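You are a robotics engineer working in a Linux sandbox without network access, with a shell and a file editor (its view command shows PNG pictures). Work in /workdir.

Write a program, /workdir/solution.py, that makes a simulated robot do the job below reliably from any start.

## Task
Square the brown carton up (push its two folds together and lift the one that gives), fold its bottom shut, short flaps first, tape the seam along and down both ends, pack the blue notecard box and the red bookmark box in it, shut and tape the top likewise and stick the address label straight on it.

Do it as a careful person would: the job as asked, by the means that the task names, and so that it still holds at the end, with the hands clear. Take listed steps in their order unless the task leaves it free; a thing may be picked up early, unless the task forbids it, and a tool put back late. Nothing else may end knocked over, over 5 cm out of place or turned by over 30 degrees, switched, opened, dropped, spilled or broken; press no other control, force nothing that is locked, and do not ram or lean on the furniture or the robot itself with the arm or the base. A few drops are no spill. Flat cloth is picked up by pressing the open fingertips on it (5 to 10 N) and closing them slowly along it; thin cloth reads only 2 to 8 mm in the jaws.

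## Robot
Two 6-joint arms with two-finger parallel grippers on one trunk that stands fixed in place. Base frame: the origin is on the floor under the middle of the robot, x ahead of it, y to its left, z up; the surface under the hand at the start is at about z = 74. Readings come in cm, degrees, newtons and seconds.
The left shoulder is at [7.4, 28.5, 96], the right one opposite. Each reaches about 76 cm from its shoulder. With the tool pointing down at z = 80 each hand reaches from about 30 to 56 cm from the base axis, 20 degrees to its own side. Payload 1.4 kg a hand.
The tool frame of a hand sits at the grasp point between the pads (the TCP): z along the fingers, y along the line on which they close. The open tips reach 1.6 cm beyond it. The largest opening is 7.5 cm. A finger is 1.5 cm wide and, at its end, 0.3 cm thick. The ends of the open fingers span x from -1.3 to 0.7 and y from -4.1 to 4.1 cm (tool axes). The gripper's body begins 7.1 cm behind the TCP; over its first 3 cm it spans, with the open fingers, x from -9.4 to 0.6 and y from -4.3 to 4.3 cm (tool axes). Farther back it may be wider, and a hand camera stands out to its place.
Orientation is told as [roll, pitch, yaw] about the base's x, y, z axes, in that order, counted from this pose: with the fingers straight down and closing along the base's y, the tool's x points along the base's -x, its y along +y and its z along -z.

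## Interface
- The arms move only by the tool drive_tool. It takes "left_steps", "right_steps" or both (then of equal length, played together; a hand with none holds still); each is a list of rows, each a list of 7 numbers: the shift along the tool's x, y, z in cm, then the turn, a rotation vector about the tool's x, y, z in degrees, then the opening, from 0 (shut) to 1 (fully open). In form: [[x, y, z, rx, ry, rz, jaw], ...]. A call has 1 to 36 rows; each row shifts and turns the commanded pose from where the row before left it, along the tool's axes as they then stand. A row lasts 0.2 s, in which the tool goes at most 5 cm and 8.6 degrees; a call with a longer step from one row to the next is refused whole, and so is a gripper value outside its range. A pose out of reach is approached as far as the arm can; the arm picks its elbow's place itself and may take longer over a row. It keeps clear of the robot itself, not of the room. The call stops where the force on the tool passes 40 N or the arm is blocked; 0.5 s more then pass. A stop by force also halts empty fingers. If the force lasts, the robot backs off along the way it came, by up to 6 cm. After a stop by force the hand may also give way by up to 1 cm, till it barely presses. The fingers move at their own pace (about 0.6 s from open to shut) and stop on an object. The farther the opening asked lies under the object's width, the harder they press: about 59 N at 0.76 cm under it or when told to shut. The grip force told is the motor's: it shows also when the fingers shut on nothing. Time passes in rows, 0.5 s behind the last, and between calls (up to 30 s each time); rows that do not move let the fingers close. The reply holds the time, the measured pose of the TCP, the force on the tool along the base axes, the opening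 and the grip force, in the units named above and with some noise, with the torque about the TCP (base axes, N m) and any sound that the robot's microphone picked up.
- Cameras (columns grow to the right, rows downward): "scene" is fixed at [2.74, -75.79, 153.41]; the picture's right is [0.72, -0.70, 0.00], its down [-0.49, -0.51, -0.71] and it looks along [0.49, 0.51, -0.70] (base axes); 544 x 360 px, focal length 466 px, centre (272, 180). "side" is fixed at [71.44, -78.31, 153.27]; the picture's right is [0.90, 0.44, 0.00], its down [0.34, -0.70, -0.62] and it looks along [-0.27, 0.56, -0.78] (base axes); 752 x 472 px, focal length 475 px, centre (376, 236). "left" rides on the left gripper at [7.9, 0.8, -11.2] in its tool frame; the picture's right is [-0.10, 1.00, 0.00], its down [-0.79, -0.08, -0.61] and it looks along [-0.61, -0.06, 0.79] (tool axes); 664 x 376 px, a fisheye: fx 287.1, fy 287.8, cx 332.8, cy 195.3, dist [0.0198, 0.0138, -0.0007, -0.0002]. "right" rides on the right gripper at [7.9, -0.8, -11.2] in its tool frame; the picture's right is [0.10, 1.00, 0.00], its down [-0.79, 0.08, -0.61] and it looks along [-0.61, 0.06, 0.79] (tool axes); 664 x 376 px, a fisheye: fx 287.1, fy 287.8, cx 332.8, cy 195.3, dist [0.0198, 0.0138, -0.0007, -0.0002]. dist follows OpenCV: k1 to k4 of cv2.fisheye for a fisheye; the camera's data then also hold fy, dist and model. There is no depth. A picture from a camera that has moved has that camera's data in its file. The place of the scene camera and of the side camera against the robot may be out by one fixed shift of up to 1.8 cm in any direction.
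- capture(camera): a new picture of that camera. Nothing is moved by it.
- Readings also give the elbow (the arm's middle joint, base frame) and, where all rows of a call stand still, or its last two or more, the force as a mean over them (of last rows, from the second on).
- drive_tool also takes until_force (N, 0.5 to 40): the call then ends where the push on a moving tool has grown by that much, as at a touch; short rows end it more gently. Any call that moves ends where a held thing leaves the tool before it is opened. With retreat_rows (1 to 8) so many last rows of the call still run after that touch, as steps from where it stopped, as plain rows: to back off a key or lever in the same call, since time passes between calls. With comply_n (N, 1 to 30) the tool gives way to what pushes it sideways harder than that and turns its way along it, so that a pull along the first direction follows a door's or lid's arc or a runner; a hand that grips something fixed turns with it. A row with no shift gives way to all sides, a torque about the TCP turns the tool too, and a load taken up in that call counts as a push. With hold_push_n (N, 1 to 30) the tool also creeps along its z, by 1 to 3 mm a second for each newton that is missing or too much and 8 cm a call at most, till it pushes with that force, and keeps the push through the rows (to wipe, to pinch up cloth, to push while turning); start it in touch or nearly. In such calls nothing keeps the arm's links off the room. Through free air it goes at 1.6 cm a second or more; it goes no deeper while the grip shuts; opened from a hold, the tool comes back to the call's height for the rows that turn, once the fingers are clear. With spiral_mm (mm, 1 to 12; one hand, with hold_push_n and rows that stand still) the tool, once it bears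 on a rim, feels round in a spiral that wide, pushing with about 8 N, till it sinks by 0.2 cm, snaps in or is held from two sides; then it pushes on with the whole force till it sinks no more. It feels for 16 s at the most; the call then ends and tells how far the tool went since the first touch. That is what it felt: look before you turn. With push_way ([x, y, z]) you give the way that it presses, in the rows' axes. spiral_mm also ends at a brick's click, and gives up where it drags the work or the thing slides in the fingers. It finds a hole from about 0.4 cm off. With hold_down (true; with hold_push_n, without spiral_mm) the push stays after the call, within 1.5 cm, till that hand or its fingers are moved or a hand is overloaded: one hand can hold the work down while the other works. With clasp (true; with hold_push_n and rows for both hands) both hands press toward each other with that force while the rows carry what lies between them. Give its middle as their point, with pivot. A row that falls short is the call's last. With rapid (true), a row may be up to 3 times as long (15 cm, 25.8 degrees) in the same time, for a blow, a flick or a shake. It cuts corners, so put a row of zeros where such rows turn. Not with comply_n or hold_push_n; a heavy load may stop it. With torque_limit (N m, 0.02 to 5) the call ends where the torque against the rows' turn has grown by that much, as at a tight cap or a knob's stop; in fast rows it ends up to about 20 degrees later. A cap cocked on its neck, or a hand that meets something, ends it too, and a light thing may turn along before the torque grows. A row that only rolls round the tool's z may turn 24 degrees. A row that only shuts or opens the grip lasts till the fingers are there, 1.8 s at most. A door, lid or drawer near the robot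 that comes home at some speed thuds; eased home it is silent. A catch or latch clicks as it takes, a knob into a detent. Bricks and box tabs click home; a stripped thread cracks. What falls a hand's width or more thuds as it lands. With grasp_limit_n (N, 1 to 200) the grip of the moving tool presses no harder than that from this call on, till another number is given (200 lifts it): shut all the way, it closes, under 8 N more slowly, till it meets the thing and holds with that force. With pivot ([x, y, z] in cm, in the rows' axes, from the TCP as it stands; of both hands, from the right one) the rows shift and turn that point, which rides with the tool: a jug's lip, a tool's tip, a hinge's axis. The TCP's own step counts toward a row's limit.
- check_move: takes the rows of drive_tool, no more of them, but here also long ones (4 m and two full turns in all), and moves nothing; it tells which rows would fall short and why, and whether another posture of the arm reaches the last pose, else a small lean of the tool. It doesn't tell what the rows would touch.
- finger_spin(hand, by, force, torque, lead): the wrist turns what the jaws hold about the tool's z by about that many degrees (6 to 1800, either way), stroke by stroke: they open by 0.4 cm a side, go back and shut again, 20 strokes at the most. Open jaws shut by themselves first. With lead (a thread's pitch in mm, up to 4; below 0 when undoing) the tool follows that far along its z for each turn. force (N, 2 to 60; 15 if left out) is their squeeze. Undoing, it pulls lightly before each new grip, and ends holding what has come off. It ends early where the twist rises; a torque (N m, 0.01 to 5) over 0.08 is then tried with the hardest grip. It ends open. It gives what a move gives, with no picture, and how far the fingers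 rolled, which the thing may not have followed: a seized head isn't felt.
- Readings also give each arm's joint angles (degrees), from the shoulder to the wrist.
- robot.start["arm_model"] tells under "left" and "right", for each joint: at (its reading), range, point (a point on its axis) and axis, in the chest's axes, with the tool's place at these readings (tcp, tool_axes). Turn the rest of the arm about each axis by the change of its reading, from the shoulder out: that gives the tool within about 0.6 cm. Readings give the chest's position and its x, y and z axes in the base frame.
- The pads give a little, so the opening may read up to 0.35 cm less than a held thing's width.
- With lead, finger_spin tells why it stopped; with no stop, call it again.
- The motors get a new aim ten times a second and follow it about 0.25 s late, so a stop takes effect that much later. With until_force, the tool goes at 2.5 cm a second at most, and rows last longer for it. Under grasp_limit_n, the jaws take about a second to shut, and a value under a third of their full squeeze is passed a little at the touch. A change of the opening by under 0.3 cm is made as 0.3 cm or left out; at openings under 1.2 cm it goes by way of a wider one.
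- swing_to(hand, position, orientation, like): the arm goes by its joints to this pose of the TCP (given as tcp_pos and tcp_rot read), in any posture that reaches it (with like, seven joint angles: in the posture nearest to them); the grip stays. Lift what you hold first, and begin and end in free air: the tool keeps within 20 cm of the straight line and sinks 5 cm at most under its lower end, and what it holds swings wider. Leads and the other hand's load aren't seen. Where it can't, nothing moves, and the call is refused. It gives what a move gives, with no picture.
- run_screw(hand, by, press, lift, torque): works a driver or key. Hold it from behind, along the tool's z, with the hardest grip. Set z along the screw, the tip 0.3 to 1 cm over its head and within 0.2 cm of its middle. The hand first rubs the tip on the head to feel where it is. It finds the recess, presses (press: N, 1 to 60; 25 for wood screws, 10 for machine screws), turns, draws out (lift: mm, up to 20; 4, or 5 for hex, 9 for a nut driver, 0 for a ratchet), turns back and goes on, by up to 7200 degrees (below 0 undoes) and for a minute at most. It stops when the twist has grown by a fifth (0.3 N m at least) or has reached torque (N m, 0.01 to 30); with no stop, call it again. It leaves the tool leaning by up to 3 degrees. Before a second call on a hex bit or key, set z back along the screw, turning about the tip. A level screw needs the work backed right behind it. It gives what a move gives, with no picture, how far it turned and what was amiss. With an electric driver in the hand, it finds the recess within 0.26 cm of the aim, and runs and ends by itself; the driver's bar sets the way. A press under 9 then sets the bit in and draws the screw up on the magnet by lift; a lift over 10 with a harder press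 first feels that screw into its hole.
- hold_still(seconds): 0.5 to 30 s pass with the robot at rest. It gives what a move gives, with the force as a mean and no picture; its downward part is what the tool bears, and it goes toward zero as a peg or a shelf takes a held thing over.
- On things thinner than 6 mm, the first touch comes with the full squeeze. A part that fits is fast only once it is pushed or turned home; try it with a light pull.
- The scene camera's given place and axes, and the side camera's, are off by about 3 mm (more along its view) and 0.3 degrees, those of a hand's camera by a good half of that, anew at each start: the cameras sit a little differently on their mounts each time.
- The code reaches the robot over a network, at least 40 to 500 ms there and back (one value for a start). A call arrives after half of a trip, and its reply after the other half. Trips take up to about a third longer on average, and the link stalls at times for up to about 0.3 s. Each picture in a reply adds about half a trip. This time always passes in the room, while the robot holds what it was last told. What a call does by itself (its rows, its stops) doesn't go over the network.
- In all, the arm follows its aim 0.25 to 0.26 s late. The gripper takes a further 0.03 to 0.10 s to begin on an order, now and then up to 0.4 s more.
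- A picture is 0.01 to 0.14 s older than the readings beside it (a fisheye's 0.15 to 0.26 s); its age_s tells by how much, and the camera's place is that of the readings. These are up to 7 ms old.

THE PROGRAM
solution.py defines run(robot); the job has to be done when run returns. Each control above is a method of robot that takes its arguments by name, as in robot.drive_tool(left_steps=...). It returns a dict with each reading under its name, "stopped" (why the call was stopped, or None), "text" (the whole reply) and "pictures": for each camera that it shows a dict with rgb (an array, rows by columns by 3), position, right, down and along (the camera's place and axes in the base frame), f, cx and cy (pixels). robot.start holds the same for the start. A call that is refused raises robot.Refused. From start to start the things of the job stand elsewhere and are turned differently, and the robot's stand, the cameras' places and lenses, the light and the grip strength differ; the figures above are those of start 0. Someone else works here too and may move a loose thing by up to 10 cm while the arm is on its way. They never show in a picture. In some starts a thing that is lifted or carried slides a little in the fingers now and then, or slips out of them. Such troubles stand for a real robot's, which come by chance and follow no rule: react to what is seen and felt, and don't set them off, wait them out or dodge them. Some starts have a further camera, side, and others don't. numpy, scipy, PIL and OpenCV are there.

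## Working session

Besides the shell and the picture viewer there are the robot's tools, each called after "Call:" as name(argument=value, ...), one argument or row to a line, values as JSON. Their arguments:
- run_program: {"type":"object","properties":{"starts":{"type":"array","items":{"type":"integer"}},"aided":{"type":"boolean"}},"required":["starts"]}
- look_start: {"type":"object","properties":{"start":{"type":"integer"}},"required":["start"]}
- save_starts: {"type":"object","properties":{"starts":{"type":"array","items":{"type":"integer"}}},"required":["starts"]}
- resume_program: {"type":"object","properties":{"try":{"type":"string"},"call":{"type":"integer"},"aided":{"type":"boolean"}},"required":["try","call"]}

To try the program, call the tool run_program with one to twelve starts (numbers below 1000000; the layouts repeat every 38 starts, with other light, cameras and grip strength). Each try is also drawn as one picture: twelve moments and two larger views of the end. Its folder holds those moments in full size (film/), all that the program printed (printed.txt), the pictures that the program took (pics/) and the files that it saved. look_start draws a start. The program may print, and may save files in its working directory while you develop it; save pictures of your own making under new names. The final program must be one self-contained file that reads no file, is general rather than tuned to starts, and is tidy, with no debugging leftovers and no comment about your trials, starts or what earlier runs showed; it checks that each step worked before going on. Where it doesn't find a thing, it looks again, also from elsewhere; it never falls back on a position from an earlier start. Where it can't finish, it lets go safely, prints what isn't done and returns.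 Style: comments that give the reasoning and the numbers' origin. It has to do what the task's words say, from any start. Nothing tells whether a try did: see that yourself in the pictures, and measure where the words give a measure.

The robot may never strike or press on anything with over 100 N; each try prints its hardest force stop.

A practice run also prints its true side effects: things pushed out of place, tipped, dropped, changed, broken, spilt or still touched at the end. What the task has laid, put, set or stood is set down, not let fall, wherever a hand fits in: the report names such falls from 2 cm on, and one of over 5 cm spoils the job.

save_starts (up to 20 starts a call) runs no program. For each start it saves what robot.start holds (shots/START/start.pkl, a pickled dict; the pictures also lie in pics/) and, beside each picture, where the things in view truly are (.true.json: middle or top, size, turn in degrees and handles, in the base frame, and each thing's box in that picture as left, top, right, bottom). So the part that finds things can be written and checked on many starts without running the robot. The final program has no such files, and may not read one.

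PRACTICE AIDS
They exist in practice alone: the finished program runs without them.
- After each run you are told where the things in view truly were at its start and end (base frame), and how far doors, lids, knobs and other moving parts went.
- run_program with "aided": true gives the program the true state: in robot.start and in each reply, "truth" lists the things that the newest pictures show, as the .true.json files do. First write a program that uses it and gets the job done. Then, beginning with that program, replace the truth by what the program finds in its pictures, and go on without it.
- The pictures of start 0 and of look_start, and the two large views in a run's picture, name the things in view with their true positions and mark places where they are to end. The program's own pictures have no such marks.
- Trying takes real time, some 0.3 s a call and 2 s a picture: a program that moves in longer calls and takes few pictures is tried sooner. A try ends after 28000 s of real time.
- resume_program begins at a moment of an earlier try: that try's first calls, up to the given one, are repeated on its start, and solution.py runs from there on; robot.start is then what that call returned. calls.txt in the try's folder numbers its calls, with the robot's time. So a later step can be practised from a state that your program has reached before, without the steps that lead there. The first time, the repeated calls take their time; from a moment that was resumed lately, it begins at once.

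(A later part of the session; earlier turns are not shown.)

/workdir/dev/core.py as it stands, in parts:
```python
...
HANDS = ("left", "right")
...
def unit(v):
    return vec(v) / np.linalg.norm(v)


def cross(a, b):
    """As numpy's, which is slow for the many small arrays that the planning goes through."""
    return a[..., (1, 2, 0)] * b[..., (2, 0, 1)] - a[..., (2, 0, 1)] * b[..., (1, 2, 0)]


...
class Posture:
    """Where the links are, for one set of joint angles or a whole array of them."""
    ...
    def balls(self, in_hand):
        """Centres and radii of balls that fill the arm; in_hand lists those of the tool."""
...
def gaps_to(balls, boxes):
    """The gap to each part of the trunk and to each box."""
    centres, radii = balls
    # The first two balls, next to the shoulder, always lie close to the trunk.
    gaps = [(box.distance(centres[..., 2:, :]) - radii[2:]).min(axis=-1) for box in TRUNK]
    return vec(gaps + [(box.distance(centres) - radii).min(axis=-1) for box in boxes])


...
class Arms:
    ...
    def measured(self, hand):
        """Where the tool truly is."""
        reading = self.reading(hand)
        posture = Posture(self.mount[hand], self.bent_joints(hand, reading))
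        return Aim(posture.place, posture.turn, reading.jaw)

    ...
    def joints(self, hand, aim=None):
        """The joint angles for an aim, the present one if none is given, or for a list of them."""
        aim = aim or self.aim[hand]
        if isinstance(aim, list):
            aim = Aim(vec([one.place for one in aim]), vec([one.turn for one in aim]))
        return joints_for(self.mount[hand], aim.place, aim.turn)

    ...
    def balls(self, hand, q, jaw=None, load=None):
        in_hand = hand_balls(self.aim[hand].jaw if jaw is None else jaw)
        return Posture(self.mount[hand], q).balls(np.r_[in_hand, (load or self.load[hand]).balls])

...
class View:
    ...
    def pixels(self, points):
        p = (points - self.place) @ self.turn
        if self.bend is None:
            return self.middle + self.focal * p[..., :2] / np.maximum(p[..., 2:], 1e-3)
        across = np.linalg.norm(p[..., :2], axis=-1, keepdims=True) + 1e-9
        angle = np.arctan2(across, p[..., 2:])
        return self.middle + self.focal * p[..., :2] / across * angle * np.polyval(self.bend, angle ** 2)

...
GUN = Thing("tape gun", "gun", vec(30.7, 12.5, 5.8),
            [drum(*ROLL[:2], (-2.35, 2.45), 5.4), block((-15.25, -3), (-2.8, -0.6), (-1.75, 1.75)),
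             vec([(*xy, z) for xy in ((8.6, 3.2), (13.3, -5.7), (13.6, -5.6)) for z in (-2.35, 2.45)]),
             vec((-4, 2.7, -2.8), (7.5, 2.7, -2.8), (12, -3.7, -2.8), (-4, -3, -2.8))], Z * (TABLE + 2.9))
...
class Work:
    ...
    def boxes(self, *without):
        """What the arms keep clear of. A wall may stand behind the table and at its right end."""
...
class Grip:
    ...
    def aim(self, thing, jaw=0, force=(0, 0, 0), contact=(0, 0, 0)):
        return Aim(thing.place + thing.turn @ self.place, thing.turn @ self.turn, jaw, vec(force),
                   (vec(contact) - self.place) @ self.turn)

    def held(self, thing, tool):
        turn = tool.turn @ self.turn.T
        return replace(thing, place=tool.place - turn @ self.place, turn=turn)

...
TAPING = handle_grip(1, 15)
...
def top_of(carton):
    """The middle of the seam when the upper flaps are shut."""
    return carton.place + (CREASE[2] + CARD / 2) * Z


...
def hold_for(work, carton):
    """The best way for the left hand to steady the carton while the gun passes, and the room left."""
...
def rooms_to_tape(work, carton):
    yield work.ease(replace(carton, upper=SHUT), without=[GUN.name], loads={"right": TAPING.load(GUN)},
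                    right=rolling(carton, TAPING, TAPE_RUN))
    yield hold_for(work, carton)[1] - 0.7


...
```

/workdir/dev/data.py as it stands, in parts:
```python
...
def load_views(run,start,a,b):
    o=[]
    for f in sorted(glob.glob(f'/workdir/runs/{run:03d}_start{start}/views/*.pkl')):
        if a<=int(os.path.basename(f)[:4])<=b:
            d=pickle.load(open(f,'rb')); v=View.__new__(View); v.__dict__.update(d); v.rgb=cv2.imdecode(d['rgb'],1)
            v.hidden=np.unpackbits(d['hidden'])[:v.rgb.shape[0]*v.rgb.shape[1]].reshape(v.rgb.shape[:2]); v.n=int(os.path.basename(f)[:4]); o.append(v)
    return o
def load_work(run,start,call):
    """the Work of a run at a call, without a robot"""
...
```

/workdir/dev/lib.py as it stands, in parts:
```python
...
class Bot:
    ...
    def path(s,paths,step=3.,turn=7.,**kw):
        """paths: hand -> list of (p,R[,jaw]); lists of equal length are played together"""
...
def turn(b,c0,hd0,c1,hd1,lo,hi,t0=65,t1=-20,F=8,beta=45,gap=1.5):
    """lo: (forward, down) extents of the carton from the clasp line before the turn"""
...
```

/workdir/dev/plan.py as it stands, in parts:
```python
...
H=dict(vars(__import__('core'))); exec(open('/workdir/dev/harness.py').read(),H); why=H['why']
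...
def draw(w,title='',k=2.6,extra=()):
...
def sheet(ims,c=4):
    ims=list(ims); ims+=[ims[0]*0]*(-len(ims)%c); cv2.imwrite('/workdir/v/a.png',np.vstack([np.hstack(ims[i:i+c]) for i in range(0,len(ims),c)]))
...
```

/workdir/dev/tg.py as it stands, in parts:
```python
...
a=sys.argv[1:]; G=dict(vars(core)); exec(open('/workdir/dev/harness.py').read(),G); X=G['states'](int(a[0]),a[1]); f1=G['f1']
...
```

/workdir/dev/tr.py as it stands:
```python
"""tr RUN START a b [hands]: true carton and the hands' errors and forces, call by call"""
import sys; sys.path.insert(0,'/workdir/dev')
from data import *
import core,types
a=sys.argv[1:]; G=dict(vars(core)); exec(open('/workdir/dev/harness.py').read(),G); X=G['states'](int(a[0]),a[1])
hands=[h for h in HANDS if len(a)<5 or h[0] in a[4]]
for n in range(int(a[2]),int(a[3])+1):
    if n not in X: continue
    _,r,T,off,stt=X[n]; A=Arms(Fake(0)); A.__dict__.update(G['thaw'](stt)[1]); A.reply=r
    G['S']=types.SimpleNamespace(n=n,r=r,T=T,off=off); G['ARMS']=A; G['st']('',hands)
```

```bash
cd /workdir && cat dev/tab.py; cat dev/tg.py
```

```text
"""per strip: roller (along,across,up) at first rip, on the top, at the far wall"""
import sys; sys.path.insert(0,'/workdir/dev')
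from data import *
import core,types
G=dict(vars(core)); exec(open('/workdir/dev/harness.py').read(),G)
for run in sys.argv[1:]:
  for dd in sorted(glob.glob(f'/workdir/runs/{int(run):03d}_start*')):
    s=dd.split('start')[-1]; X=G['states'](int(run),s); rows=[]; A=Arms(Fake(0))
    for n in sorted(X):
        _,r,T,off,stt=X[n]; D=G['thaw'](stt)
        if 'right' not in D[0]['carried'] or 'carton' not in D[0]['things'] or not D[1]['aim']['left'].force.any(): continue
        A.__dict__.update(D[1]); A.reply=r; G['S']=types.SimpleNamespace(n=n,r=r,T=T,off=off); G['ARMS']=A
        K=D[0]['things']['carton']; c,d,_,u=G['tframe'](); d=d*np.sign(d@level(K.yaw)); F=np.c_[d,np.cross(Z,d),Z]
        k=TAPING.held(GUN,A.measured('right')); rr=(k.place+k.turn@ROLLER-c-4.97*Z)@F; ka=TAPING.held(GUN,A.aim['right']); ra=(ka.place+ka.turn@ROLLER-top_of(K))@K.turn
        lean=np.degrees(np.arctan2(-ka.turn[:,0]@d,-ka.turn[2,0]))
        rows.append((n,rr,ra,lean,str(r.get('heard') or ''),heading(k.turn[:,2])-heading(d),(c-K.place)@F,A.aim['right'].force@F,c[2]))
    i=0
    while i<len(rows):
        if 'rip' not in rows[i][4] or rows[i][3]>15: i+=1; continue
        j=i
        while j+1<len(rows) and rows[j+1][0]-rows[j][0]<5: j+=1
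        R=rows[i:j+1]; i=j+1
        top=[x for x in R if x[7][2]<-4]; wall=[x for x in R if x[7][0]<-4]
        if not top or not wall: continue
        f=lambda x:'%5.1f %4.1f %4.1f'%tuple(x[1])
        print(f"{run}:{s}@{R[0][0]} {'B' if R[0][8]>83 else 'T'} first {f(R[0])} slid{R[0][6][0]:4.1f} yaw{wrap(R[0][5]+90,180):5.1f} | y",' '.join('%4.1f'%x[1][1] for x in top),f"| last {f(top[-1])} | wall {f(wall[0])}",wall[0][4])
"""tg RUN START a b: true roller against the true carton, call by call"""
import sys; sys.path.insert(0,'/workdir/dev')
from data import *
import core,types
a=sys.argv[1:]; G=dict(vars(core)); exec(open('/workdir/dev/harness.py').read(),G); X=G['states'](int(a[0]),a[1]); f1=G['f1']
for n in range(int(a[2]),int(a[3])+1):
    if n not in X: continue
    _,r,T,off,stt=X[n]; A=Arms(Fake(0)); D=G['thaw'](stt); A.__dict__.update(D[1]); A.reply=r
    G['S']=types.SimpleNamespace(n=n,r=r,T=T,off=off); G['ARMS']=A
    if 'right' not in D[0]['carried']: continue
    K=D[0]['things']['carton']; c,d,_,u=G['tframe'](); d=d*np.sign(d@level(K.yaw)); F=np.c_[d,np.cross(Z,d),Z]
    k=TAPING.held(GUN,A.measured('right')); t=T['red tape gun']; e=vec(t['centre'])+off-k.place; rr=k.place+k.turn@ROLLER
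    print(n,'roller',f1((rr-c-4.97*Z)@F),f'lean{np.degrees(np.arctan2(-k.turn[:,0]@d,-k.turn[2,0])):.0f}','slid',f1(e@k.turn),'carton',f1((c-K.place)@F),f'{wrap(heading(d)-K.yaw):.0f}','F',f1(G['push']('right')@F),'L',f1(G['push']('left')@F),r.get('heard') or '')
```

```bash
cd /workdir && sed -e '/top=\[x for/,$d' dev/tab.py > dev/tab2.py && cat >> dev/tab2.py <<'E'
        sel=[x for x in R[:12] if x[3]<14 and x[2][0]<-3 and x[2][1]<50][1:]
        print(f"{run}:{s}@{R[0][0]} {'B' if R[0][8]>83 else 'T'}",' | '.join('%5.1f %4.1f%s'%(x[1][0],x[1][2],' '+''.join(w[0] for w in x[4].split(', ') if w).ljust(2)) for x in sel[:7]),'c%.1f'%sel[min(3,len(sel)-1)][6][0] if sel else '')
E
python3 dev/tab2.py 99 | cut -c1-150
```

```text
99:10@244 B -11.8 -4.8    | -11.7 -2.5 r  | -11.7 -1.7    | -11.3  1.6    |  -9.4  1.4    |  -9.1  0.8 r  |  -3.3  0.7 r  c-0.1
99:10@324 B -11.7 -5.1    | -11.6 -2.6 r  | -11.7 -1.7 r  | -11.3  1.6    |  -9.3  1.5    |  -9.0  0.8 r  |  -3.2  0.7 rr c-0.2
99:10@487 B -11.5 -1.6    | -10.8  1.7    |  -8.6  1.5    |  -8.5  0.9 r  |  -2.6  0.8 rr |  -2.5  0.9    c-1.0
99:10@977 T -11.9 -4.9    | -11.8 -2.4 r  | -11.8 -1.7    | -11.6  1.6    |  -9.6  1.2    |  -9.4  0.9 r  |  -3.8  0.8 rr c0.1
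99:14@234 B -11.8 -5.1    | -11.8 -2.5 r  | -11.8 -1.5    | -11.7  1.7    |  -9.6  1.3 r  |  -9.7  1.2    |  -3.8  1.2 rr c0.0
99:14@464 T -12.1 -4.9    | -12.0 -2.5 sr | -12.0 -1.5    | -12.0  1.8    | -10.6  1.5    | -11.8 -2.1 r  | -11.5 -0.9    c0.2
99:14@550 T -12.0 -4.4 sr | -11.9 -2.2 r  | -11.9 -1.4    | -11.8  2.4    |  -9.8  1.6    |  -9.8  1.5 r  |  -3.7  1.5 rr c0.2
99:14@649 T -11.9 -4.8    | -11.9 -2.2 sr | -11.9 -1.6    | -11.5  2.2    |  -9.7  1.3    |  -9.7  1.3 r  |  -3.6  1.3 rr c0.1
99:14@756 T -11.9 -5.0    | -11.8 -2.7 sr | -11.8 -1.7    | -11.9  1.5    |  -9.6  1.4 r  |  -9.6  1.3    |  -4.0  1.3 rr c0.0
99:16@330 B -11.9 -4.8    | -11.9 -2.4 r  | -11.9 -1.5    | -11.8  1.8    |  -9.8  1.4    |  -9.6  1.1 r  |  -3.9  1.1 rr c0.1
99:16@574 T -11.9 -5.1    | -11.8 -2.6 r  | -11.9 -1.8    | -11.7  1.6    |  -9.7  1.2    |  -9.5  0.9 r  |  -3.5  0.9 rr c0.1
99:18@234 B -11.7 -5.0    | -11.7 -2.5 r  | -11.7 -1.6    | -11.3  1.6    |  -9.3  1.3    |  -9.4  0.9 r  |  -3.3  0.9 rr c-0.1
99:18@498 T -11.9 -5.3    | -11.9 -2.7 sr | -11.9 -1.8    | -11.7  1.6    |  -9.7  1.2    |  -9.6  1.1 r  |  -4.1  1.1 rr c0.1
99:19@251 B -11.8 -1.5    | -11.8  1.5    |  -9.8  1.5    | -10.1  1.3 r  |  -3.9  1.3 r  |  -3.9  1.4    c0.0
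99:19@529 T -11.8 -4.9    | -11.8 -2.3 r  | -11.8 -1.5    | -11.6  1.9    |  -9.5  1.4    |  -9.5  0.9 r  |  -3.5  0.9 rr c0.0
99:20@258 B -11.7 -4.9    | -11.5 -2.5 r  | -11.6 -1.6 r  | -11.1  1.6    |  -9.3  1.5    |  -8.9  0.9 r  |  -3.0  0.9 rr c-0.3
99:20@520 T -11.7 -5.0 sr | -11.7 -2.6 r  | -11.7 -1.7    | -11.5  1.6    |  -9.2  1.2    |  -9.2  0.9 r  |  -3.2  0.9 rr c-0.1
99:21@233 B -11.7 -1.8    | -11.4  1.6    |  -9.2  1.2    |  -9.2  0.8 r  |  -3.3  0.9 rr |  -3.3  0.8    c-0.1
99:21@475 T -11.8 -5.1    | -11.7 -2.7 sr | -11.7 -1.9    | -11.6  1.7    |  -9.4  1.0    |  -9.4  0.8 r  |  -3.5  0.8 rr c-0.1
99:22@233 B -11.7 -4.9    | -11.6 -2.4 r  | -11.7 -1.2    | -11.3  1.9    |  -9.4  1.5    |  -9.1  0.9 r  |  -3.2  0.9 rr c-0.1
99:22@462 T -11.7 -5.4    | -11.7 -2.7 sr | -11.7 -1.8 r  | -11.3  1.6    |  -9.1  1.2    |  -9.0  0.7 r  |  -2.9  0.7 rr c-0.1
99:42@240 B -11.9 -4.7    | -11.8 -2.4 r  | -11.8 -1.4    | -11.8  1.5    |  -9.9  1.5    |  -9.5  0.8 r  |  -3.6  0.8 rr c0.0
99:42@469 T -11.8 -4.9    | -11.8 -2.6 r  | -11.8 -1.9    | -12.0  1.6    |  -9.7  1.1    |  -9.5  0.9 r  |  -3.7  0.9 rr c0.0
99:49@230 B -11.9 -5.0    | -12.0 -5.0    | -11.9 -2.4 r  | -11.9 -1.3    | -11.8  1.8 r  |  -9.5  1.6    |  -9.7  1.2    c0.1
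99:49@458 T -12.0 -4.6 sr | -11.9 -2.3 r  | -11.8 -1.7    | -11.8  1.9    |  -9.5  1.3    |  -9.4  1.2 r  |  -3.6  1.2 rr c0.1
99:49@531 T -11.9 -4.8 sr | -11.8 -2.3 r  | -11.8 -1.5    | -11.6  2.1    |  -9.5  1.5    |  -9.3  1.3 r  |  -3.5  1.2 rr c0.1
99:53@231 B -11.7 -4.9    | -11.6 -2.6 r  | -11.7 -1.5 r  | -11.3  1.6    |  -9.2  1.4    |  -9.1  0.8 r  |  -3.2  0.8 rr c-0.2
99:53@458 T -11.6 -5.3 sr | -11.6 -5.4    | -11.6 -2.9 sr | -11.6 -2.0    | -11.0  1.5 r  |  -8.8  1.0    |  -8.8  0.8    c-0.2
99:83@260 B -11.7 -5.0    | -11.7 -2.4 r  | -11.7 -1.6 r  | -11.5  1.5    |  -9.5  1.3    |  -9.3  0.8 r  |  -3.3  0.8 rr c-0.1
99:83@503 T -11.6 -5.0    | -11.5 -2.6 r  | -11.5 -1.8 r  | -11.3  1.6    |  -9.4  1.1    |  -9.2  0.6 r  |  -3.2  0.5 rr c-0.3
```

```bash
cd /workdir && python3 dev/tr.py 99 14 514 523 | cut -c1-230; python3 dev/tr.py 99 14 718 728 | cut -c1-230
```

```text
#514  c[37.6 -7.7 79.0] hd106 dz0.00 th-90 sh88 B:90,90,90,90 T:90,90,90,90 L e[-0.1 -0.1 -0.5] F[0.1 0.9 1.7] w0.0 R e[-0.2 -0.1 0.3] F[0.4 0.9 -1.5] w5.3
#515  c[37.6 -7.7 79.0] hd106 dz0.00 th-90 sh88 B:90,90,90,90 T:90,90,90,90 L e[-0.1 -0.1 -0.5] F[0.1 0.9 1.7] w0.0 R e[-0.2 -0.1 0.3] F[0.4 0.9 -1.5] w5.3
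#516  c[37.6 -7.7 79.0] hd106 dz0.00 th-90 sh88 B:90,90,90,90 T:90,90,90,90 L e[-0.1 -0.1 -0.5] F[0.1 0.9 1.7] w0.0 R e[-0.2 -0.1 0.3] F[0.4 0.9 -1.5] w5.3
#517  c[37.6 -7.7 79.0] hd106 dz0.00 th-90 sh88 B:90,90,90,90 T:90,90,90,90 L e[-0.1 -0.0 -0.4] F[0.0 0.8 1.6] w0.0 R e[-0.4 -0.0 0.1] F[2.3 3.1 -2.9] w7.5
#518  c[37.6 -7.7 79.0] hd106 dz0.00 th-90 sh88 B:90,90,90,90 T:90,90,90,90 L e[-0.1 -0.0 -0.4] F[0.0 0.8 1.5] w0.0 R e[-0.1 -0.3 0.1] F[3.2 4.6 -3.4] w7.5
#519  c[37.5 -8.4 79.0] hd108 dz0.00 th-90 sh88 B:90,90,90,90 T:90,90,90,90 L e[0.1 0.2 -0.2] F[-0.5 0.3 0.9] w7.5 R e[-0.1 -0.3 0.1] F[3.1 4.5 -3.3] w7.5
#520  c[37.4 -8.9 79.0] hd109 dz0.00 th-90 sh88 B:90,90,90,90 T:90,90,90,90 L e[0.0 0.0 -0.3] F[-0.7 2.0 2.0] w7.5 R e[-0.1 -0.3 0.1] F[3.1 4.5 -3.3] w7.5
#521  c[37.4 -7.8 79.0] hd107 dz0.00 th-90 sh88 B:90,90,90,90 T:90,90,90,90 L e[-0.1 -0.1 0.1] F[2.0 -7.3 0.3] w7.5 R e[-0.2 -0.2 0.2] F[2.6 12.5 -5.3] w7.5
#522  c[43.9 -10.2 79.0] hd134 dz0.00 th-90 sh88 B:90,90,90,90 T:90,90,90,90 L e[0.3 0.2 -0.0] F[5.0 -6.1 0.5] w7.5 R e[-0.4 -0.4 0.2] F[-4.5 7.8 -1.7] w7.5
#523  c[44.0 -10.2 79.0] hd135 dz0.00 th-90 sh88 B:90,90,90,90 T:90,90,90,90 L e[-0.1 -0.2 -0.5] F[-3.3 5.8 6.3] w7.5 R e[-0.4 -0.1 0.1] F[0.6 0.7 -0.7] w7.5
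#718  c[42.1 2.3 79.0] hd100 dz0.00 th-90 sh88 B:90,90,90,90 T:90,90,90,90 L e[0.2 -0.1 0.3] F[0.1 -0.2 -1.0] w0.0 R e[0.1 -0.0 0.1] F[-0.0 0.3 -0.4] w5.3
#719  c[42.1 2.3 79.0] hd100 dz0.00 th-90 sh88 B:90,90,90,90 T:90,90,90,90 L e[0.2 -0.1 0.3] F[0.1 -0.2 -1.0] w0.0 R e[0.1 -0.0 0.1] F[-0.0 0.3 -0.4] w5.3
#720  c[42.1 2.3 79.0] hd100 dz0.00 th-90 sh88 B:90,90,90,90 T:90,90,90,90 L e[0.2 -0.1 0.3] F[0.1 -0.2 -1.0] w0.0 R e[0.1 -0.0 0.1] F[-0.0 0.3 -0.4] w5.3
#721  c[42.1 2.3 79.0] hd100 dz0.00 th-90 sh88 B:90,90,90,90 T:90,90,90,90 L e[0.1 -0.4 0.2] F[-0.6 2.3 0.7] w7.5 R e[0.0 -0.1 0.0] F[-0.0 0.2 -0.2] w5.3
#722  c[42.1 2.3 79.0] hd100 dz0.00 th-90 sh88 B:90,90,90,90 T:90,90,90,90 L e[0.1 -0.4 0.2] F[-0.6 2.2 0.6] w7.5 R e[0.2 -0.2 -0.0] F[-0.2 0.3 0.3] w7.5
#723  c[42.1 2.3 79.0] hd100 dz0.00 th-90 sh88 B:90,90,90,90 T:90,90,90,90 L e[0.0 -0.4 0.2] F[-0.6 2.3 0.7] w7.5 R e[-8.1 -5.6 1.7] F[30.1 38.8 -113.6] w7.5
#724  c[42.1 2.3 79.0] hd100 dz0.00 th-90 sh88 B:90,90,90,90 T:90,90,90,90 L e[0.0 -0.4 0.2] F[-0.6 2.4 0.7] w7.5 R e[-11.1 -3.1 -1.3] F[57.6 113.4 -126.8] w7.5
#725  c[42.1 2.3 79.0] hd100 dz0.00 th-90 sh88 B:90,90,90,90 T:90,90,90,90 L e[0.0 -0.4 0.2] F[-0.6 2.2 0.7] w7.5 R e[-0.0 0.1 0.2] F[0.8 0.8 -1.0] w7.5
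#726  c[42.2 2.3 79.0] hd100 dz0.00 th-90 sh88 B:90,90,90,90 T:90,90,90,90 L e[-0.1 -0.3 0.4] F[1.4 -7.0 -0.4] w7.5 R e[-0.1 -0.2 0.0] F[0.9 10.1 -2.1] w7.5
#727  c[44.0 -9.8 79.0] hd134 dz0.00 th-90 sh88 B:90,90,90,90 T:90,90,90,90 L e[0.1 0.2 0.3] F[7.3 -9.2 -3.1] w7.5 R e[-0.1 0.0 0.1] F[-5.4 5.7 -0.3] w7.5
#728  c[44.0 -9.9 79.0] hd134 dz0.00 th-90 sh88 B:90,90,90,90 T:90,90,90,90 L e[-0.1 -0.3 0.1] F[-1.0 2.7 2.2] w7.5 R e[-0.0 0.2 0.2] F[-0.0 -0.3 -0.2] w7.5
```

```bash
cd /workdir && ./lg 99:10 | grep seen | head -9 | cut -c1-130; python3 dev/tg.py 99 10 253 268 | cut -c1-170; python3 dev/ends.py 99:49 99:10
```

```text
 #128 seen [40.1 -2.4 81.3] hd92 c79 [0 0 0 0] m0.99 | [39.9 -2.5 81.5] hd93 sh78
 #146 seen [41.1 -17.2 86.2] hd124 c107 [0 0 0 0] m0.98 | [41.1 -17.3 86.1] hd124 sh71 B:0,-0,0,-8 T:-0,-0,2,0
 #190 seen [40.1 -17.3 86.2] hd125 c92 [89 82 0 -9] m0.98 | [40.1 -17.2 86.1] hd124 sh87 B:80,78,-0,-6 T:-0,-0,0,1
 #219 seen [38.6 -17.3 86.2] hd119 c92 [86 87 44 47] m0.89 | [38.5 -17.2 86.1] hd120 sh87 B:89,89,49,47 T:-0,-0,1,0
 #290 seen [38.6 -17.1 86.2] hd119 c92 [90 90 90 90] m1.00 | [38.6 -17.1 86.1] hd120 sh87 T:-0,-0,2,2
 #368 seen [34.4 -9.7 86.2] hd123 c91 [90 90 90 90] m0.99 | [34.3 -9.7 86.1] hd124 sh87 T:0,2,1,1
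 #449 seen [34.1 -9.4 86.2] hd123 c92 [90 90 90 90] m0.99 | [34.1 -9.4 86.1] hd123 sh87 T:0,2,1,1
 #530 seen [34.9 -10.4 86.2] hd125 c92 [90 90 90 90] m0.99 | [34.9 -10.4 86.1] hd125 sh87 T:1,1,0,1
 #552 seen [41.0 -10.2 86.2] hd107 c93 [90 90 90 90] m0.99 | [41.1 -10.1 86.1] hd107 sh87 T:1,1,-0,1
253 roller [-3.2 0.1 0.8] lean9 slid [-0.4 0.2 -0.2] carton [-0.1 0.0 -0.1] 0 F [0.4 1.2 -1.2] L [0.6 -0.4 0.0] 
254 roller [-3.1 0.1 0.7] lean9 slid [-0.4 0.1 -0.2] carton [-0.1 0.0 -0.1] 0 F [0.4 1.2 -1.2] L [1.1 -0.2 -13.0] 
255 roller [2.8 -0.0 0.8] lean24 slid [-0.3 0.2 -0.1] carton [-0.1 0.0 -0.1] 0 F [0.8 0.8 -2.6] L [0.6 -0.2 -13.1] rip, rip
256 roller [8.5 0.1 0.6] lean42 slid [-0.3 0.3 -0.2] carton [-0.1 0.0 -0.1] 0 F [1.4 0.1 -2.6] L [0.5 -0.2 -13.1] rip, rip
257 roller [9.9 0.2 0.6] lean45 slid [-0.3 0.2 -0.3] carton [-0.1 0.0 -0.1] 0 F [1.1 -0.9 -1.9] L [0.6 -0.2 -13.1] rip
258 roller [9.9 0.2 0.6] lean45 slid [-0.3 0.2 -0.3] carton [-0.1 0.0 -0.1] 0 F [1.2 -0.8 -1.8] L [0.5 -0.2 -13.1] 
259 roller [9.2 0.8 1.0] lean48 slid [-0.3 0.2 -0.3] carton [-0.1 -0.1 -0.1] 0 F [0.7 -1.8 3.8] L [1.0 0.0 -13.1] 
260 roller [9.1 2.5 1.7] lean50 slid [-0.3 0.4 -0.4] carton [-0.1 -0.7 -0.1] 0 F [3.1 -2.7 5.3] L [0.4 0.8 -13.3] 
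261 roller [10.1 1.3 0.7] lean52 slid [-0.2 0.2 -0.3] carton [-0.1 -0.7 -0.1] 0 F [0.3 -1.1 -1.9] L [0.7 0.8 -13.2] 
262 roller [6.0 3.2 0.8] lean60 slid [-0.4 0.1 -0.2] carton [-0.0 -0.5 -0.1] 0 F [0.7 0.6 1.1] L [3.2 0.5 -13.2] 
263 roller [4.6 3.9 0.8] lean64 slid [-0.4 0.2 -0.3] carton [-0.0 -0.5 -0.1] 0 F [-0.3 -0.0 -2.6] L [3.3 0.4 -13.1] 
264 roller [3.4 4.6 0.6] lean67 slid [-0.4 0.3 -0.2] carton [-0.1 -0.5 -0.1] -0 F [0.5 0.8 -4.3] L [3.3 0.4 -13.1] 
265 roller [2.3 4.5 0.6] lean60 slid [-0.4 0.3 -0.2] carton [-0.1 -0.5 -0.1] -0 F [0.2 -0.2 -4.2] L [3.3 0.4 -13.1] 
266 roller [1.5 4.0 0.6] lean51 slid [-0.5 0.3 -0.2] carton [-0.1 -0.5 -0.1] -0 F [-0.8 -1.7 -7.1] L [3.3 0.4 -13.1] 
267 roller [3.2 2.5 0.4] lean43 slid [-0.5 0.3 -0.1] carton [-0.1 -0.5 -0.1] -0 F [2.5 -0.9 -8.2] L [2.2 0.4 -13.1] 
268 roller [16.3 -0.3 -3.4] lean25 slid [-0.4 0.1 -0.3] carton [-0.1 -0.4 -0.1] 0 F [0.7 2.2 4.7] L [0.8 0.3 -13.1] rip
49 7 274 [0.12 0.   0.  ]
49 14 501 [0.24 0.   0.  ]
49 14 574 [0. 0. 0.]
10 7 290 [0. 1. 0.]
10 7 368 [0. 1. 0.]
10 7 449 [0. 1. 0.]
10 7 530 [0.02 0.   0.  ]
10 14 775 [1. 1. 0.]
10 14 809 [0.57 1.   1.  ]
10 14 852 [1. 1. 0.]
10 14 909 [1. 1. 0.]
10 14 943 [0.68 1.   1.  ]
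10 14 1022 [0. 0. 0.]
```

View /workdir/v/a.png

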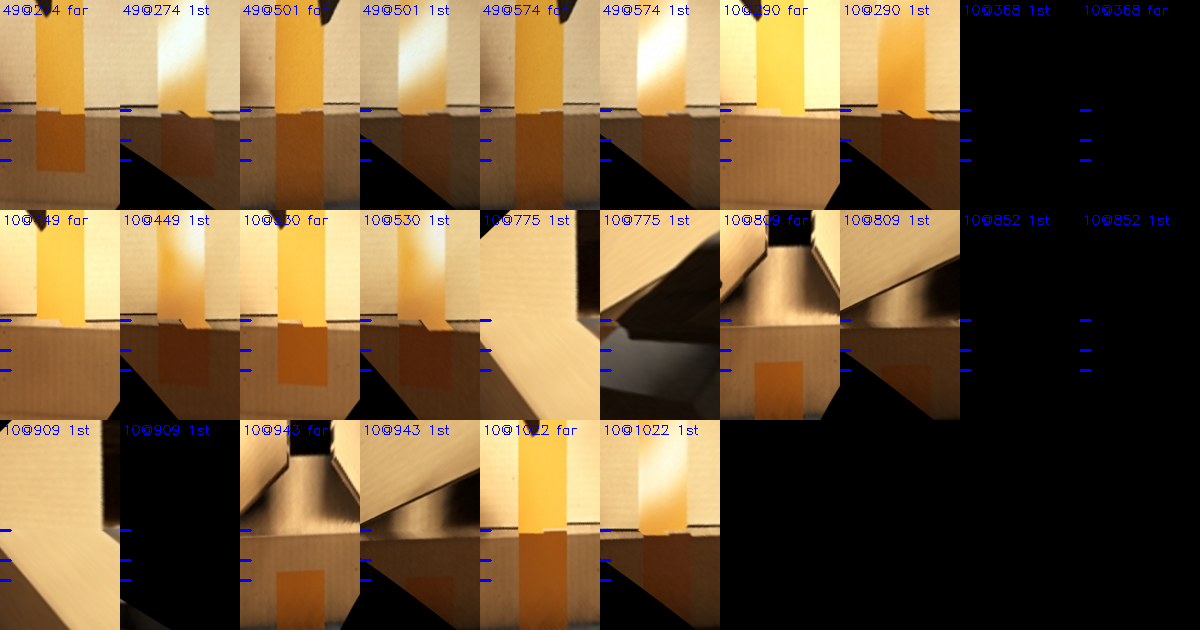

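```bash
cd /workdir && cat > /tmp/a.py <<'E'
import sys,time,glob; sys.path.insert(0,'/workdir/dev')
from plan import *
X_=H['states'](99,10)
for n in (256,257,258,259,260,261,262,336,337,338,339,340):
    w=load_work(99,10,n); a=w.arms; a.reply=X_[n][1]
    B={h:a.balls(h,a.joints(h,a.measured(h))) for h in HANDS}
    ap=np.linalg.norm(B['left'][0][:,None]-B['right'][0],axis=-1)-B['left'][1][:,None]-B['right'][1]; i=np.unravel_index(ap.argmin(),ap.shape)
    g=gaps_to(B['right'],w.boxes(GUN.name,'table')); 
    c=w.carton; gun=TAPING.held(GUN,a.measured('right'))
    print(n,'L-R',round(ap.min(),1),tuple(map(int,i)),((B['left'][0][i[0]]-top_of(c))@c.turn).round(1),'boxes',g.round(0),'q',a.joints('right',a.measured('right')).round(),X_[n][1].get('right_wrist_force'), [k for k in X_[n][1] if 'reach' in k])
w=load_work(99,10,225); print(hold_for(w,w.carton),list(rooms_to_tape(w,w.carton)),list(w.things))
w=load_work(99,10,260); sheet([draw(w,k=5,extra=[TAPING.held(GUN,w.arms.aim['right'])])],1)
E
python3 /tmp/a.py; python3 dev/tg.py 99 10 334 351 | cut -c1-150
```

```text
256 L-R 2.9 (32, 60) [ 5.2 -5.6  0.8] boxes [15. 11. 60. 42. 46. 33. 29. 23. -0. 24.] q [ 73. -13. 124.   2. -51. -25.] [0.0, -2.9, 1.3] []
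257 L-R 3.9 (32, 60) [ 5.2 -5.6  0.8] boxes [14.  9. 61. 45. 46. 32. 29. 23. -0. 24.] q [ 77.  -7. 122.  -0. -56. -26.] [1.2, -4.2, 0.0] []
258 L-R 3.8 (32, 60) [ 5.2 -5.6  0.8] boxes [14.  9. 61. 45. 46. 32. 28. 23. -0. 24.] q [ 77.  -7. 122.  -1. -56. -26.] [0.3, -4.0, 0.6] []
259 L-R 4.1 (32, 60) [ 5.2 -5.8  0.8] boxes [14.  9. 61. 46. 47. 33. 29. 24.  0. 25.] q [ 78.  -5. 122.  -1. -60. -28.] [0.1, -3.8, -5.2] []
260 L-R 4.8 (5, 44) [31.8 -9.7 23.9] boxes [14.  8. 62. 47. 48. 34. 31. 25.  1. 26.] q [ 80.  -2. 118.   1. -66. -26.] [0.6, -9.7, -8.0] []
261 L-R 4.0 (3, 44) [38.2 -5.9 21.8] boxes [13.  8. 62. 48. 47. 32. 29. 24. -0. 25.] q [ 81.  -0. 121.  -7. -64. -31.] [-0.5, 0.6, 1.6] []
262 L-R 4.9 (32, 60) [ 5.1 -6.   0.8] boxes [12.  8. 61. 48. 47. 33. 32. 26. -0. 26.] q [ 80.   1. 124.  -3. -65. -34.] [0.0, 0.6, -1.6] []
336 L-R 2.8 (32, 60) [ 5.1 -5.6  0.7] boxes [15. 11. 60. 42. 45. 34. 29. 23. -0. 24.] q [ 72. -13. 125.   1. -50. -25.] [0.2, -2.3, 1.8] []
337 L-R 3.8 (32, 60) [ 5.1 -5.6  0.7] boxes [14.  9. 60. 44. 46. 33. 29. 23. -0. 24.] q [ 76.  -8. 123.  -2. -55. -27.] [0.1, -4.6, -0.6] []
338 L-R 3.8 (32, 60) [ 5.1 -5.6  0.7] boxes [14.  9. 60. 44. 46. 33. 29. 23. -0. 24.] q [ 76.  -8. 123.  -2. -55. -27.] [0.6, -3.5, 1.0] []
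339 L-R 3.9 (32, 60) [ 5.1 -5.6  0.8] boxes [14.  9. 61. 45. 46. 34. 30. 24.  0. 25.] q [ 77.  -6. 123.  -3. -60. -28.] [-0.9, -4.0, -5.6] []
340 L-R 4.7 (5, 44) [32.  -9.5 23.4] boxes [14.  9. 62. 47. 47. 35. 31. 25.  1. 26.] q [ 79.  -3. 119.  -1. -66. -27.] [0.3, -10.7, -6.7] []
((5, -105, 72, -80), np.float64(0.8604266323265382)) [np.float64(4.540331214360592), np.float64(0.1604266323265382)] ['leaflet', 'tape gun', 'blue notecard box', 'red bookmark box', 'label', 'carton', 'label feeder']
334 roller [-3.1 0.0 0.7] lean9 slid [-0.4 0.1 -0.0] carton [-0.2 0.1 -0.1] 1 F [0.4 1.5 -0.8] L [1.3 -0.4 -12.9] 
335 roller [2.9 -0.1 0.7] lean24 slid [-0.4 0.1 -0.0] carton [-0.2 0.1 -0.1] 1 F [0.8 0.9 -2.5] L [0.7 -0.5 -12.9] rip, rip
336 roller [8.6 -0.1 0.6] lean42 slid [-0.4 0.3 -0.0] carton [-0.2 0.1 -0.1] 1 F [1.6 0.5 -2.4] L [0.7 -0.5 -12.9] rip, rip
337 roller [10.1 -0.1 0.5] lean45 slid [-0.4 0.3 -0.1] carton [-0.2 0.1 -0.1] 1 F [1.7 0.4 -1.3] L [0.7 -0.5 -12.9] rip
338 roller [10.1 -0.1 0.5] lean45 slid [-0.4 0.3 -0.1] carton [-0.2 0.1 -0.1] 1 F [1.7 0.4 -1.3] L [0.7 -0.5 -12.9] 
339 roller [9.3 0.5 1.2] lean47 slid [-0.4 0.2 -0.1] carton [-0.2 -0.1 -0.1] 1 F [0.9 -0.9 3.5] L [1.3 -0.3 -13.0] 
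340 roller [9.2 2.2 1.8] lean49 slid [-0.4 0.3 -0.2] carton [-0.2 -0.6 -0.1] 1 F [3.5 -1.4 5.2] L [0.5 0.6 -13.1] 
341 roller [9.9 1.4 0.8] lean47 slid [-0.3 0.3 -0.1] carton [-0.2 -0.7 -0.1] 1 F [-0.3 -2.1 -2.3] L [0.8 0.6 -13.1] 
342 roller [6.3 2.9 0.8] lean60 slid [-0.4 0.1 0.0] carton [-0.2 -0.5 -0.1] 1 F [1.0 1.4 1.0] L [3.2 0.3 -13.1] rip
343 roller [4.9 3.7 0.7] lean63 slid [-0.4 0.2 -0.0] carton [-0.2 -0.4 -0.1] 1 F [0.0 0.6 -2.7] L [3.4 0.2 -13.1] 
344 roller [3.8 4.3 0.6] lean67 slid [-0.4 0.3 -0.0] carton [-0.2 -0.4 -0.1] 1 F [0.5 1.3 -4.6] L [3.4 0.2 -13.1] 
345 roller [2.6 4.3 0.6] lean59 slid [-0.5 0.3 0.1] carton [-0.2 -0.4 -0.1] 1 F [0.4 0.1 -4.3] L [3.4 0.2 -13.1] 
346 roller [1.7 3.7 0.5] lean51 slid [-0.4 0.3 0.1] carton [-0.2 -0.4 -0.1] 1 F [1.1 0.4 -6.0] L [3.4 0.2 -13.1] 
347 roller [3.8 1.9 0.5] lean42 slid [-0.5 0.3 -0.0] carton [-0.2 -0.4 -0.1] 1 F [3.6 0.5 -7.2] L [2.8 0.2 -13.2] 
348 roller [16.3 -0.5 -3.7] lean25 slid [-0.4 0.1 -0.1] carton [-0.2 -0.4 -0.1] 1 F [1.1 3.3 6.2] L [1.1 0.1 -13.2] rip
349 roller [15.5 -0.1 7.0] lean25 slid [-0.6 -0.1 -0.0] carton [-0.2 -0.4 -0.1] 1 F [0.3 1.5 5.4] L [1.1 0.1 -13.2] 
350 roller [-15.5 -0.0 -4.9] lean-35 slid [-0.2 -0.1 -0.1] carton [-0.1 -0.1 -0.1] 1 F [-2.6 2.1 4.4] L [1.1 -1.2 1.1] snap
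351 roller [-24.9 1.0 -9.6] lean-35 slid [12.9 -5.6 1.4] carton [9.2 -0.6 -0.1] 5 F [-11.9 56.3 -19.2] L [1.0 -1.2 1.1] 
```

```bash
cd /workdir && cat > /tmp/a.py <<'E'
import sys,time,glob; sys.path.insert(0,'/workdir/dev')
from plan import *
X_=H['states'](99,10)
for n in (257,258,259,260,261,262,264):
    w=load_work(99,10,n); a=w.arms; a.reply=r=X_[n][1]
    Q={h:a.joints(h,a.measured(h)) for h in HANDS}; B={h:a.balls(h,Q[h]) for h in HANDS}
    ap=np.linalg.norm(B['left'][0][:,None]-B['right'][0],axis=-1)-B['left'][1][:,None]-B['right'][1]
    P=Posture(a.mount['left'],Q['left']); f=unit(P.knuckle-P.forearm_root); p=unit(P.forearm_root-P.elbow); F=np.c_[f,p,cross(f,p)]
    ii=[tuple(map(int,np.unravel_index(k,ap.shape))) for k in np.argsort(ap.ravel())[:5]]
    dq={h:(a.joints(h,a.measured(h))-a.joints(h,a.aim[h])).round(1) for h in HANDS}
    print(n,[(i,round(float(ap[i]),1)) for i in ii],'end',((B['right'][0][44]-P.elbow)@F).round(1),'dqL',dq['left'],'dqR',dq['right'],r['right_wrist_force'],r['right_wrist_torque'])
    c=w.carton; gun=TAPING.held(GUN,a.measured('right')); print('   gun balls lowest',((B['right'][0][44:]-top_of(c))@c.turn-B['right'][1][44:,None]*Z)[[16,17,18,4,5,14,15]].round(1).tolist())
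print(Q['left'].round(), r['left_elbow'], P.elbow.round(1), X_[260][1]['t'])
E
python3 /tmp/a.py; ls runs/099_start10/film
```

```text
257 [((32, 60), 3.9), ((33, 60), 3.9), ((38, 60), 4.0), ((39, 60), 4.1), ((34, 60), 4.4)] end [ 4.8  4.6 10.5] dqL [-0.3 -0.2 -0.4  0.5  0.4 -0.2] dqR [-0.   0.2  0.1  0.5 -0.2  1.8] [1.2, -4.2, 0.0] [-0.28, -0.26, 0.13]
   gun balls lowest [[9.7, -0.8, -0.3], [9.7, 1.2, -0.3], [11.5, 0.2, 1.9], [10.8, -0.6, 7.6], [10.9, 1.0, 7.6], [13.7, -0.7, 6.9], [13.8, 0.9, 6.9]]
258 [((32, 60), 3.8), ((33, 60), 3.9), ((38, 60), 4.0), ((39, 60), 4.1), ((34, 60), 4.4)] end [ 4.8  4.6 10.5] dqL [-0.3 -0.2 -0.4  0.5  0.4 -0.2] dqR [-0.   0.2  0.1  0.4 -0.2  1.8] [0.3, -4.0, 0.6] [-0.29, -0.19, 0.1]
   gun balls lowest [[9.7, -0.8, -0.3], [9.8, 1.2, -0.3], [11.5, 0.2, 1.9], [10.8, -0.6, 7.6], [10.9, 1.0, 7.6], [13.7, -0.7, 6.9], [13.8, 0.9, 6.9]]
259 [((32, 60), 4.1), ((38, 60), 4.2), ((33, 60), 4.3), ((39, 60), 4.5), ((34, 60), 4.9)] end [ 4.7  3.9 10.3] dqL [-0.2 -0.2 -0.4  0.5  0.4 -0.2] dqR [-0.4 -0.1  0.4  0.8 -2.   1.4] [0.1, -3.8, -5.2] [0.42, 0.13, 0.04]
   gun balls lowest [[9.1, -0.3, 0.1], [9.2, 1.7, 0.1], [11.0, 0.7, 2.2], [10.7, -0.1, 7.9], [10.7, 1.5, 7.9], [13.5, -0.2, 7.0], [13.6, 1.4, 7.0]]
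260 [((5, 44), 4.8), ((3, 44), 5.2), ((32, 60), 5.4), ((38, 60), 5.5), ((4, 44), 5.7)] end [ 4.3  3.5 10.1] dqL [ 0.2 -0.1 -0.6  0.2  0.5 -0.2] dqR [-1.2 -0.5  1.2  1.6 -5.8  0.8] [0.6, -9.7, -8.0] [0.58, 0.07, 0.1]
   gun balls lowest [[8.9, 0.9, 0.8], [9.1, 2.9, 0.8], [11.0, 1.7, 2.8], [10.8, 1.0, 8.6], [11.0, 2.6, 8.5], [13.6, 0.6, 7.5], [13.8, 2.2, 7.5]]
261 [((3, 44), 4.0), ((5, 44), 4.9), ((32, 60), 4.9), ((38, 60), 5.0), ((33, 60), 5.0)] end [4.  1.5 9.4] dqL [ 0.2 -0.2 -0.4 -0.1  0.6 -0.4] dqR [-0.1 -0.8 -0.9  0.2 -4.  -4.1] [-0.5, 0.6, 1.6] [-0.45, -0.11, -0.08]
   gun balls lowest [[10.1, -0.3, -0.2], [10.2, 1.7, -0.2], [12.2, 0.6, 1.8], [12.1, -0.0, 7.6], [12.2, 1.6, 7.5], [14.9, -0.2, 6.5], [15.0, 1.4, 6.4]]
262 [((32, 60), 4.9), ((38, 60), 5.0), ((33, 60), 5.7), ((3, 44), 5.7), ((39, 60), 5.9)] end [ 6.7 -0.1  9.9] dqL [ 0.1  0.2 -1.   0.8  0.  -0.1] dqR [-1.1  0.7  0.4  5.  -5.2 -6.3] [0.0, 0.6, -1.6] [0.0, -0.03, -0.01]
   gun balls lowest [[6.1, 1.6, -0.2], [6.3, 3.6, -0.0], [8.6, 2.3, 1.5], [9.3, 1.1, 7.2], [9.5, 2.7, 7.3], [11.9, 0.9, 5.7], [12.1, 2.5, 5.8]]
264 [((32, 60), 6.2), ((38, 60), 6.4), ((32, 62), 6.8), ((38, 62), 6.9), ((33, 60), 7.3)] end [ 9.  -2.4 10.6] dqL [ 0.   0.2 -1.   0.7  0.  -0.1] dqR [ -1.1  -0.2  -0.    7.   -8.7 -12.2] [-0.7, 1.3, 4.1] [-0.85, -0.38, 0.01]
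   gun balls lowest [[3.6, 3.0, -0.4], [3.9, 4.9, -0.3], [6.3, 3.5, 1.0], [7.7, 2.2, 6.5], [7.9, 3.8, 6.6], [10.1, 2.0, 4.7], [10.3, 3.6, 4.8]]
[-30.  51.  75.  20. -66. -32.] [25.41, 18.81, 112.7] [ 25.   18.9 112.8] 571.5
00_0s.png
01_504s.png
02_881s.png
03_1247s.png
04_1566s.png
05_1671s.png
06_1787s.png
07_1873s.png
08_1947s.png
09_2118s.png
10_2171s.png
11_2219s.png
```

```bash
cd /workdir && cat > /tmp/a.py <<'E'
import sys,time,glob; sys.path.insert(0,'/workdir/dev')
from plan import *
w=load_work(99,10,240); a=w.arms; out=[]
for v in load_views(99,10,236,244):
    if v.camera in HANDS: continue
    k=2.2; im=cv2.resize(v.rgb[...,::-1],None,fx=k,fy=k,interpolation=cv2.INTER_CUBIC); cs=[]
    for h in HANDS:
        C,R=a.balls(h,a.joints(h)); 
        for i,(c,r) in enumerate(zip(C,R)):
            if i>17 and i<44: continue
            p=np.ravel(v.pixels(np.array([c]))[0])[:2]*k; cv2.circle(im,tuple(map(int,p)),int(k*r*v.focal[0]/((c-v.place)@v.turn[:,2])),(0,255,0) if h=='left' else (0,0,255),1)
            if h=='left' and i==3: cs=p
    x,y=map(int,cs); im=cv2.copyMakeBorder(im,400,400,400,400,0); out.append(im[y+400-220:y+400+380,x+400-280:x+400+320])
sheet(out,2)
E
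python3 /tmp/a.py
```

```text
(no output)
```

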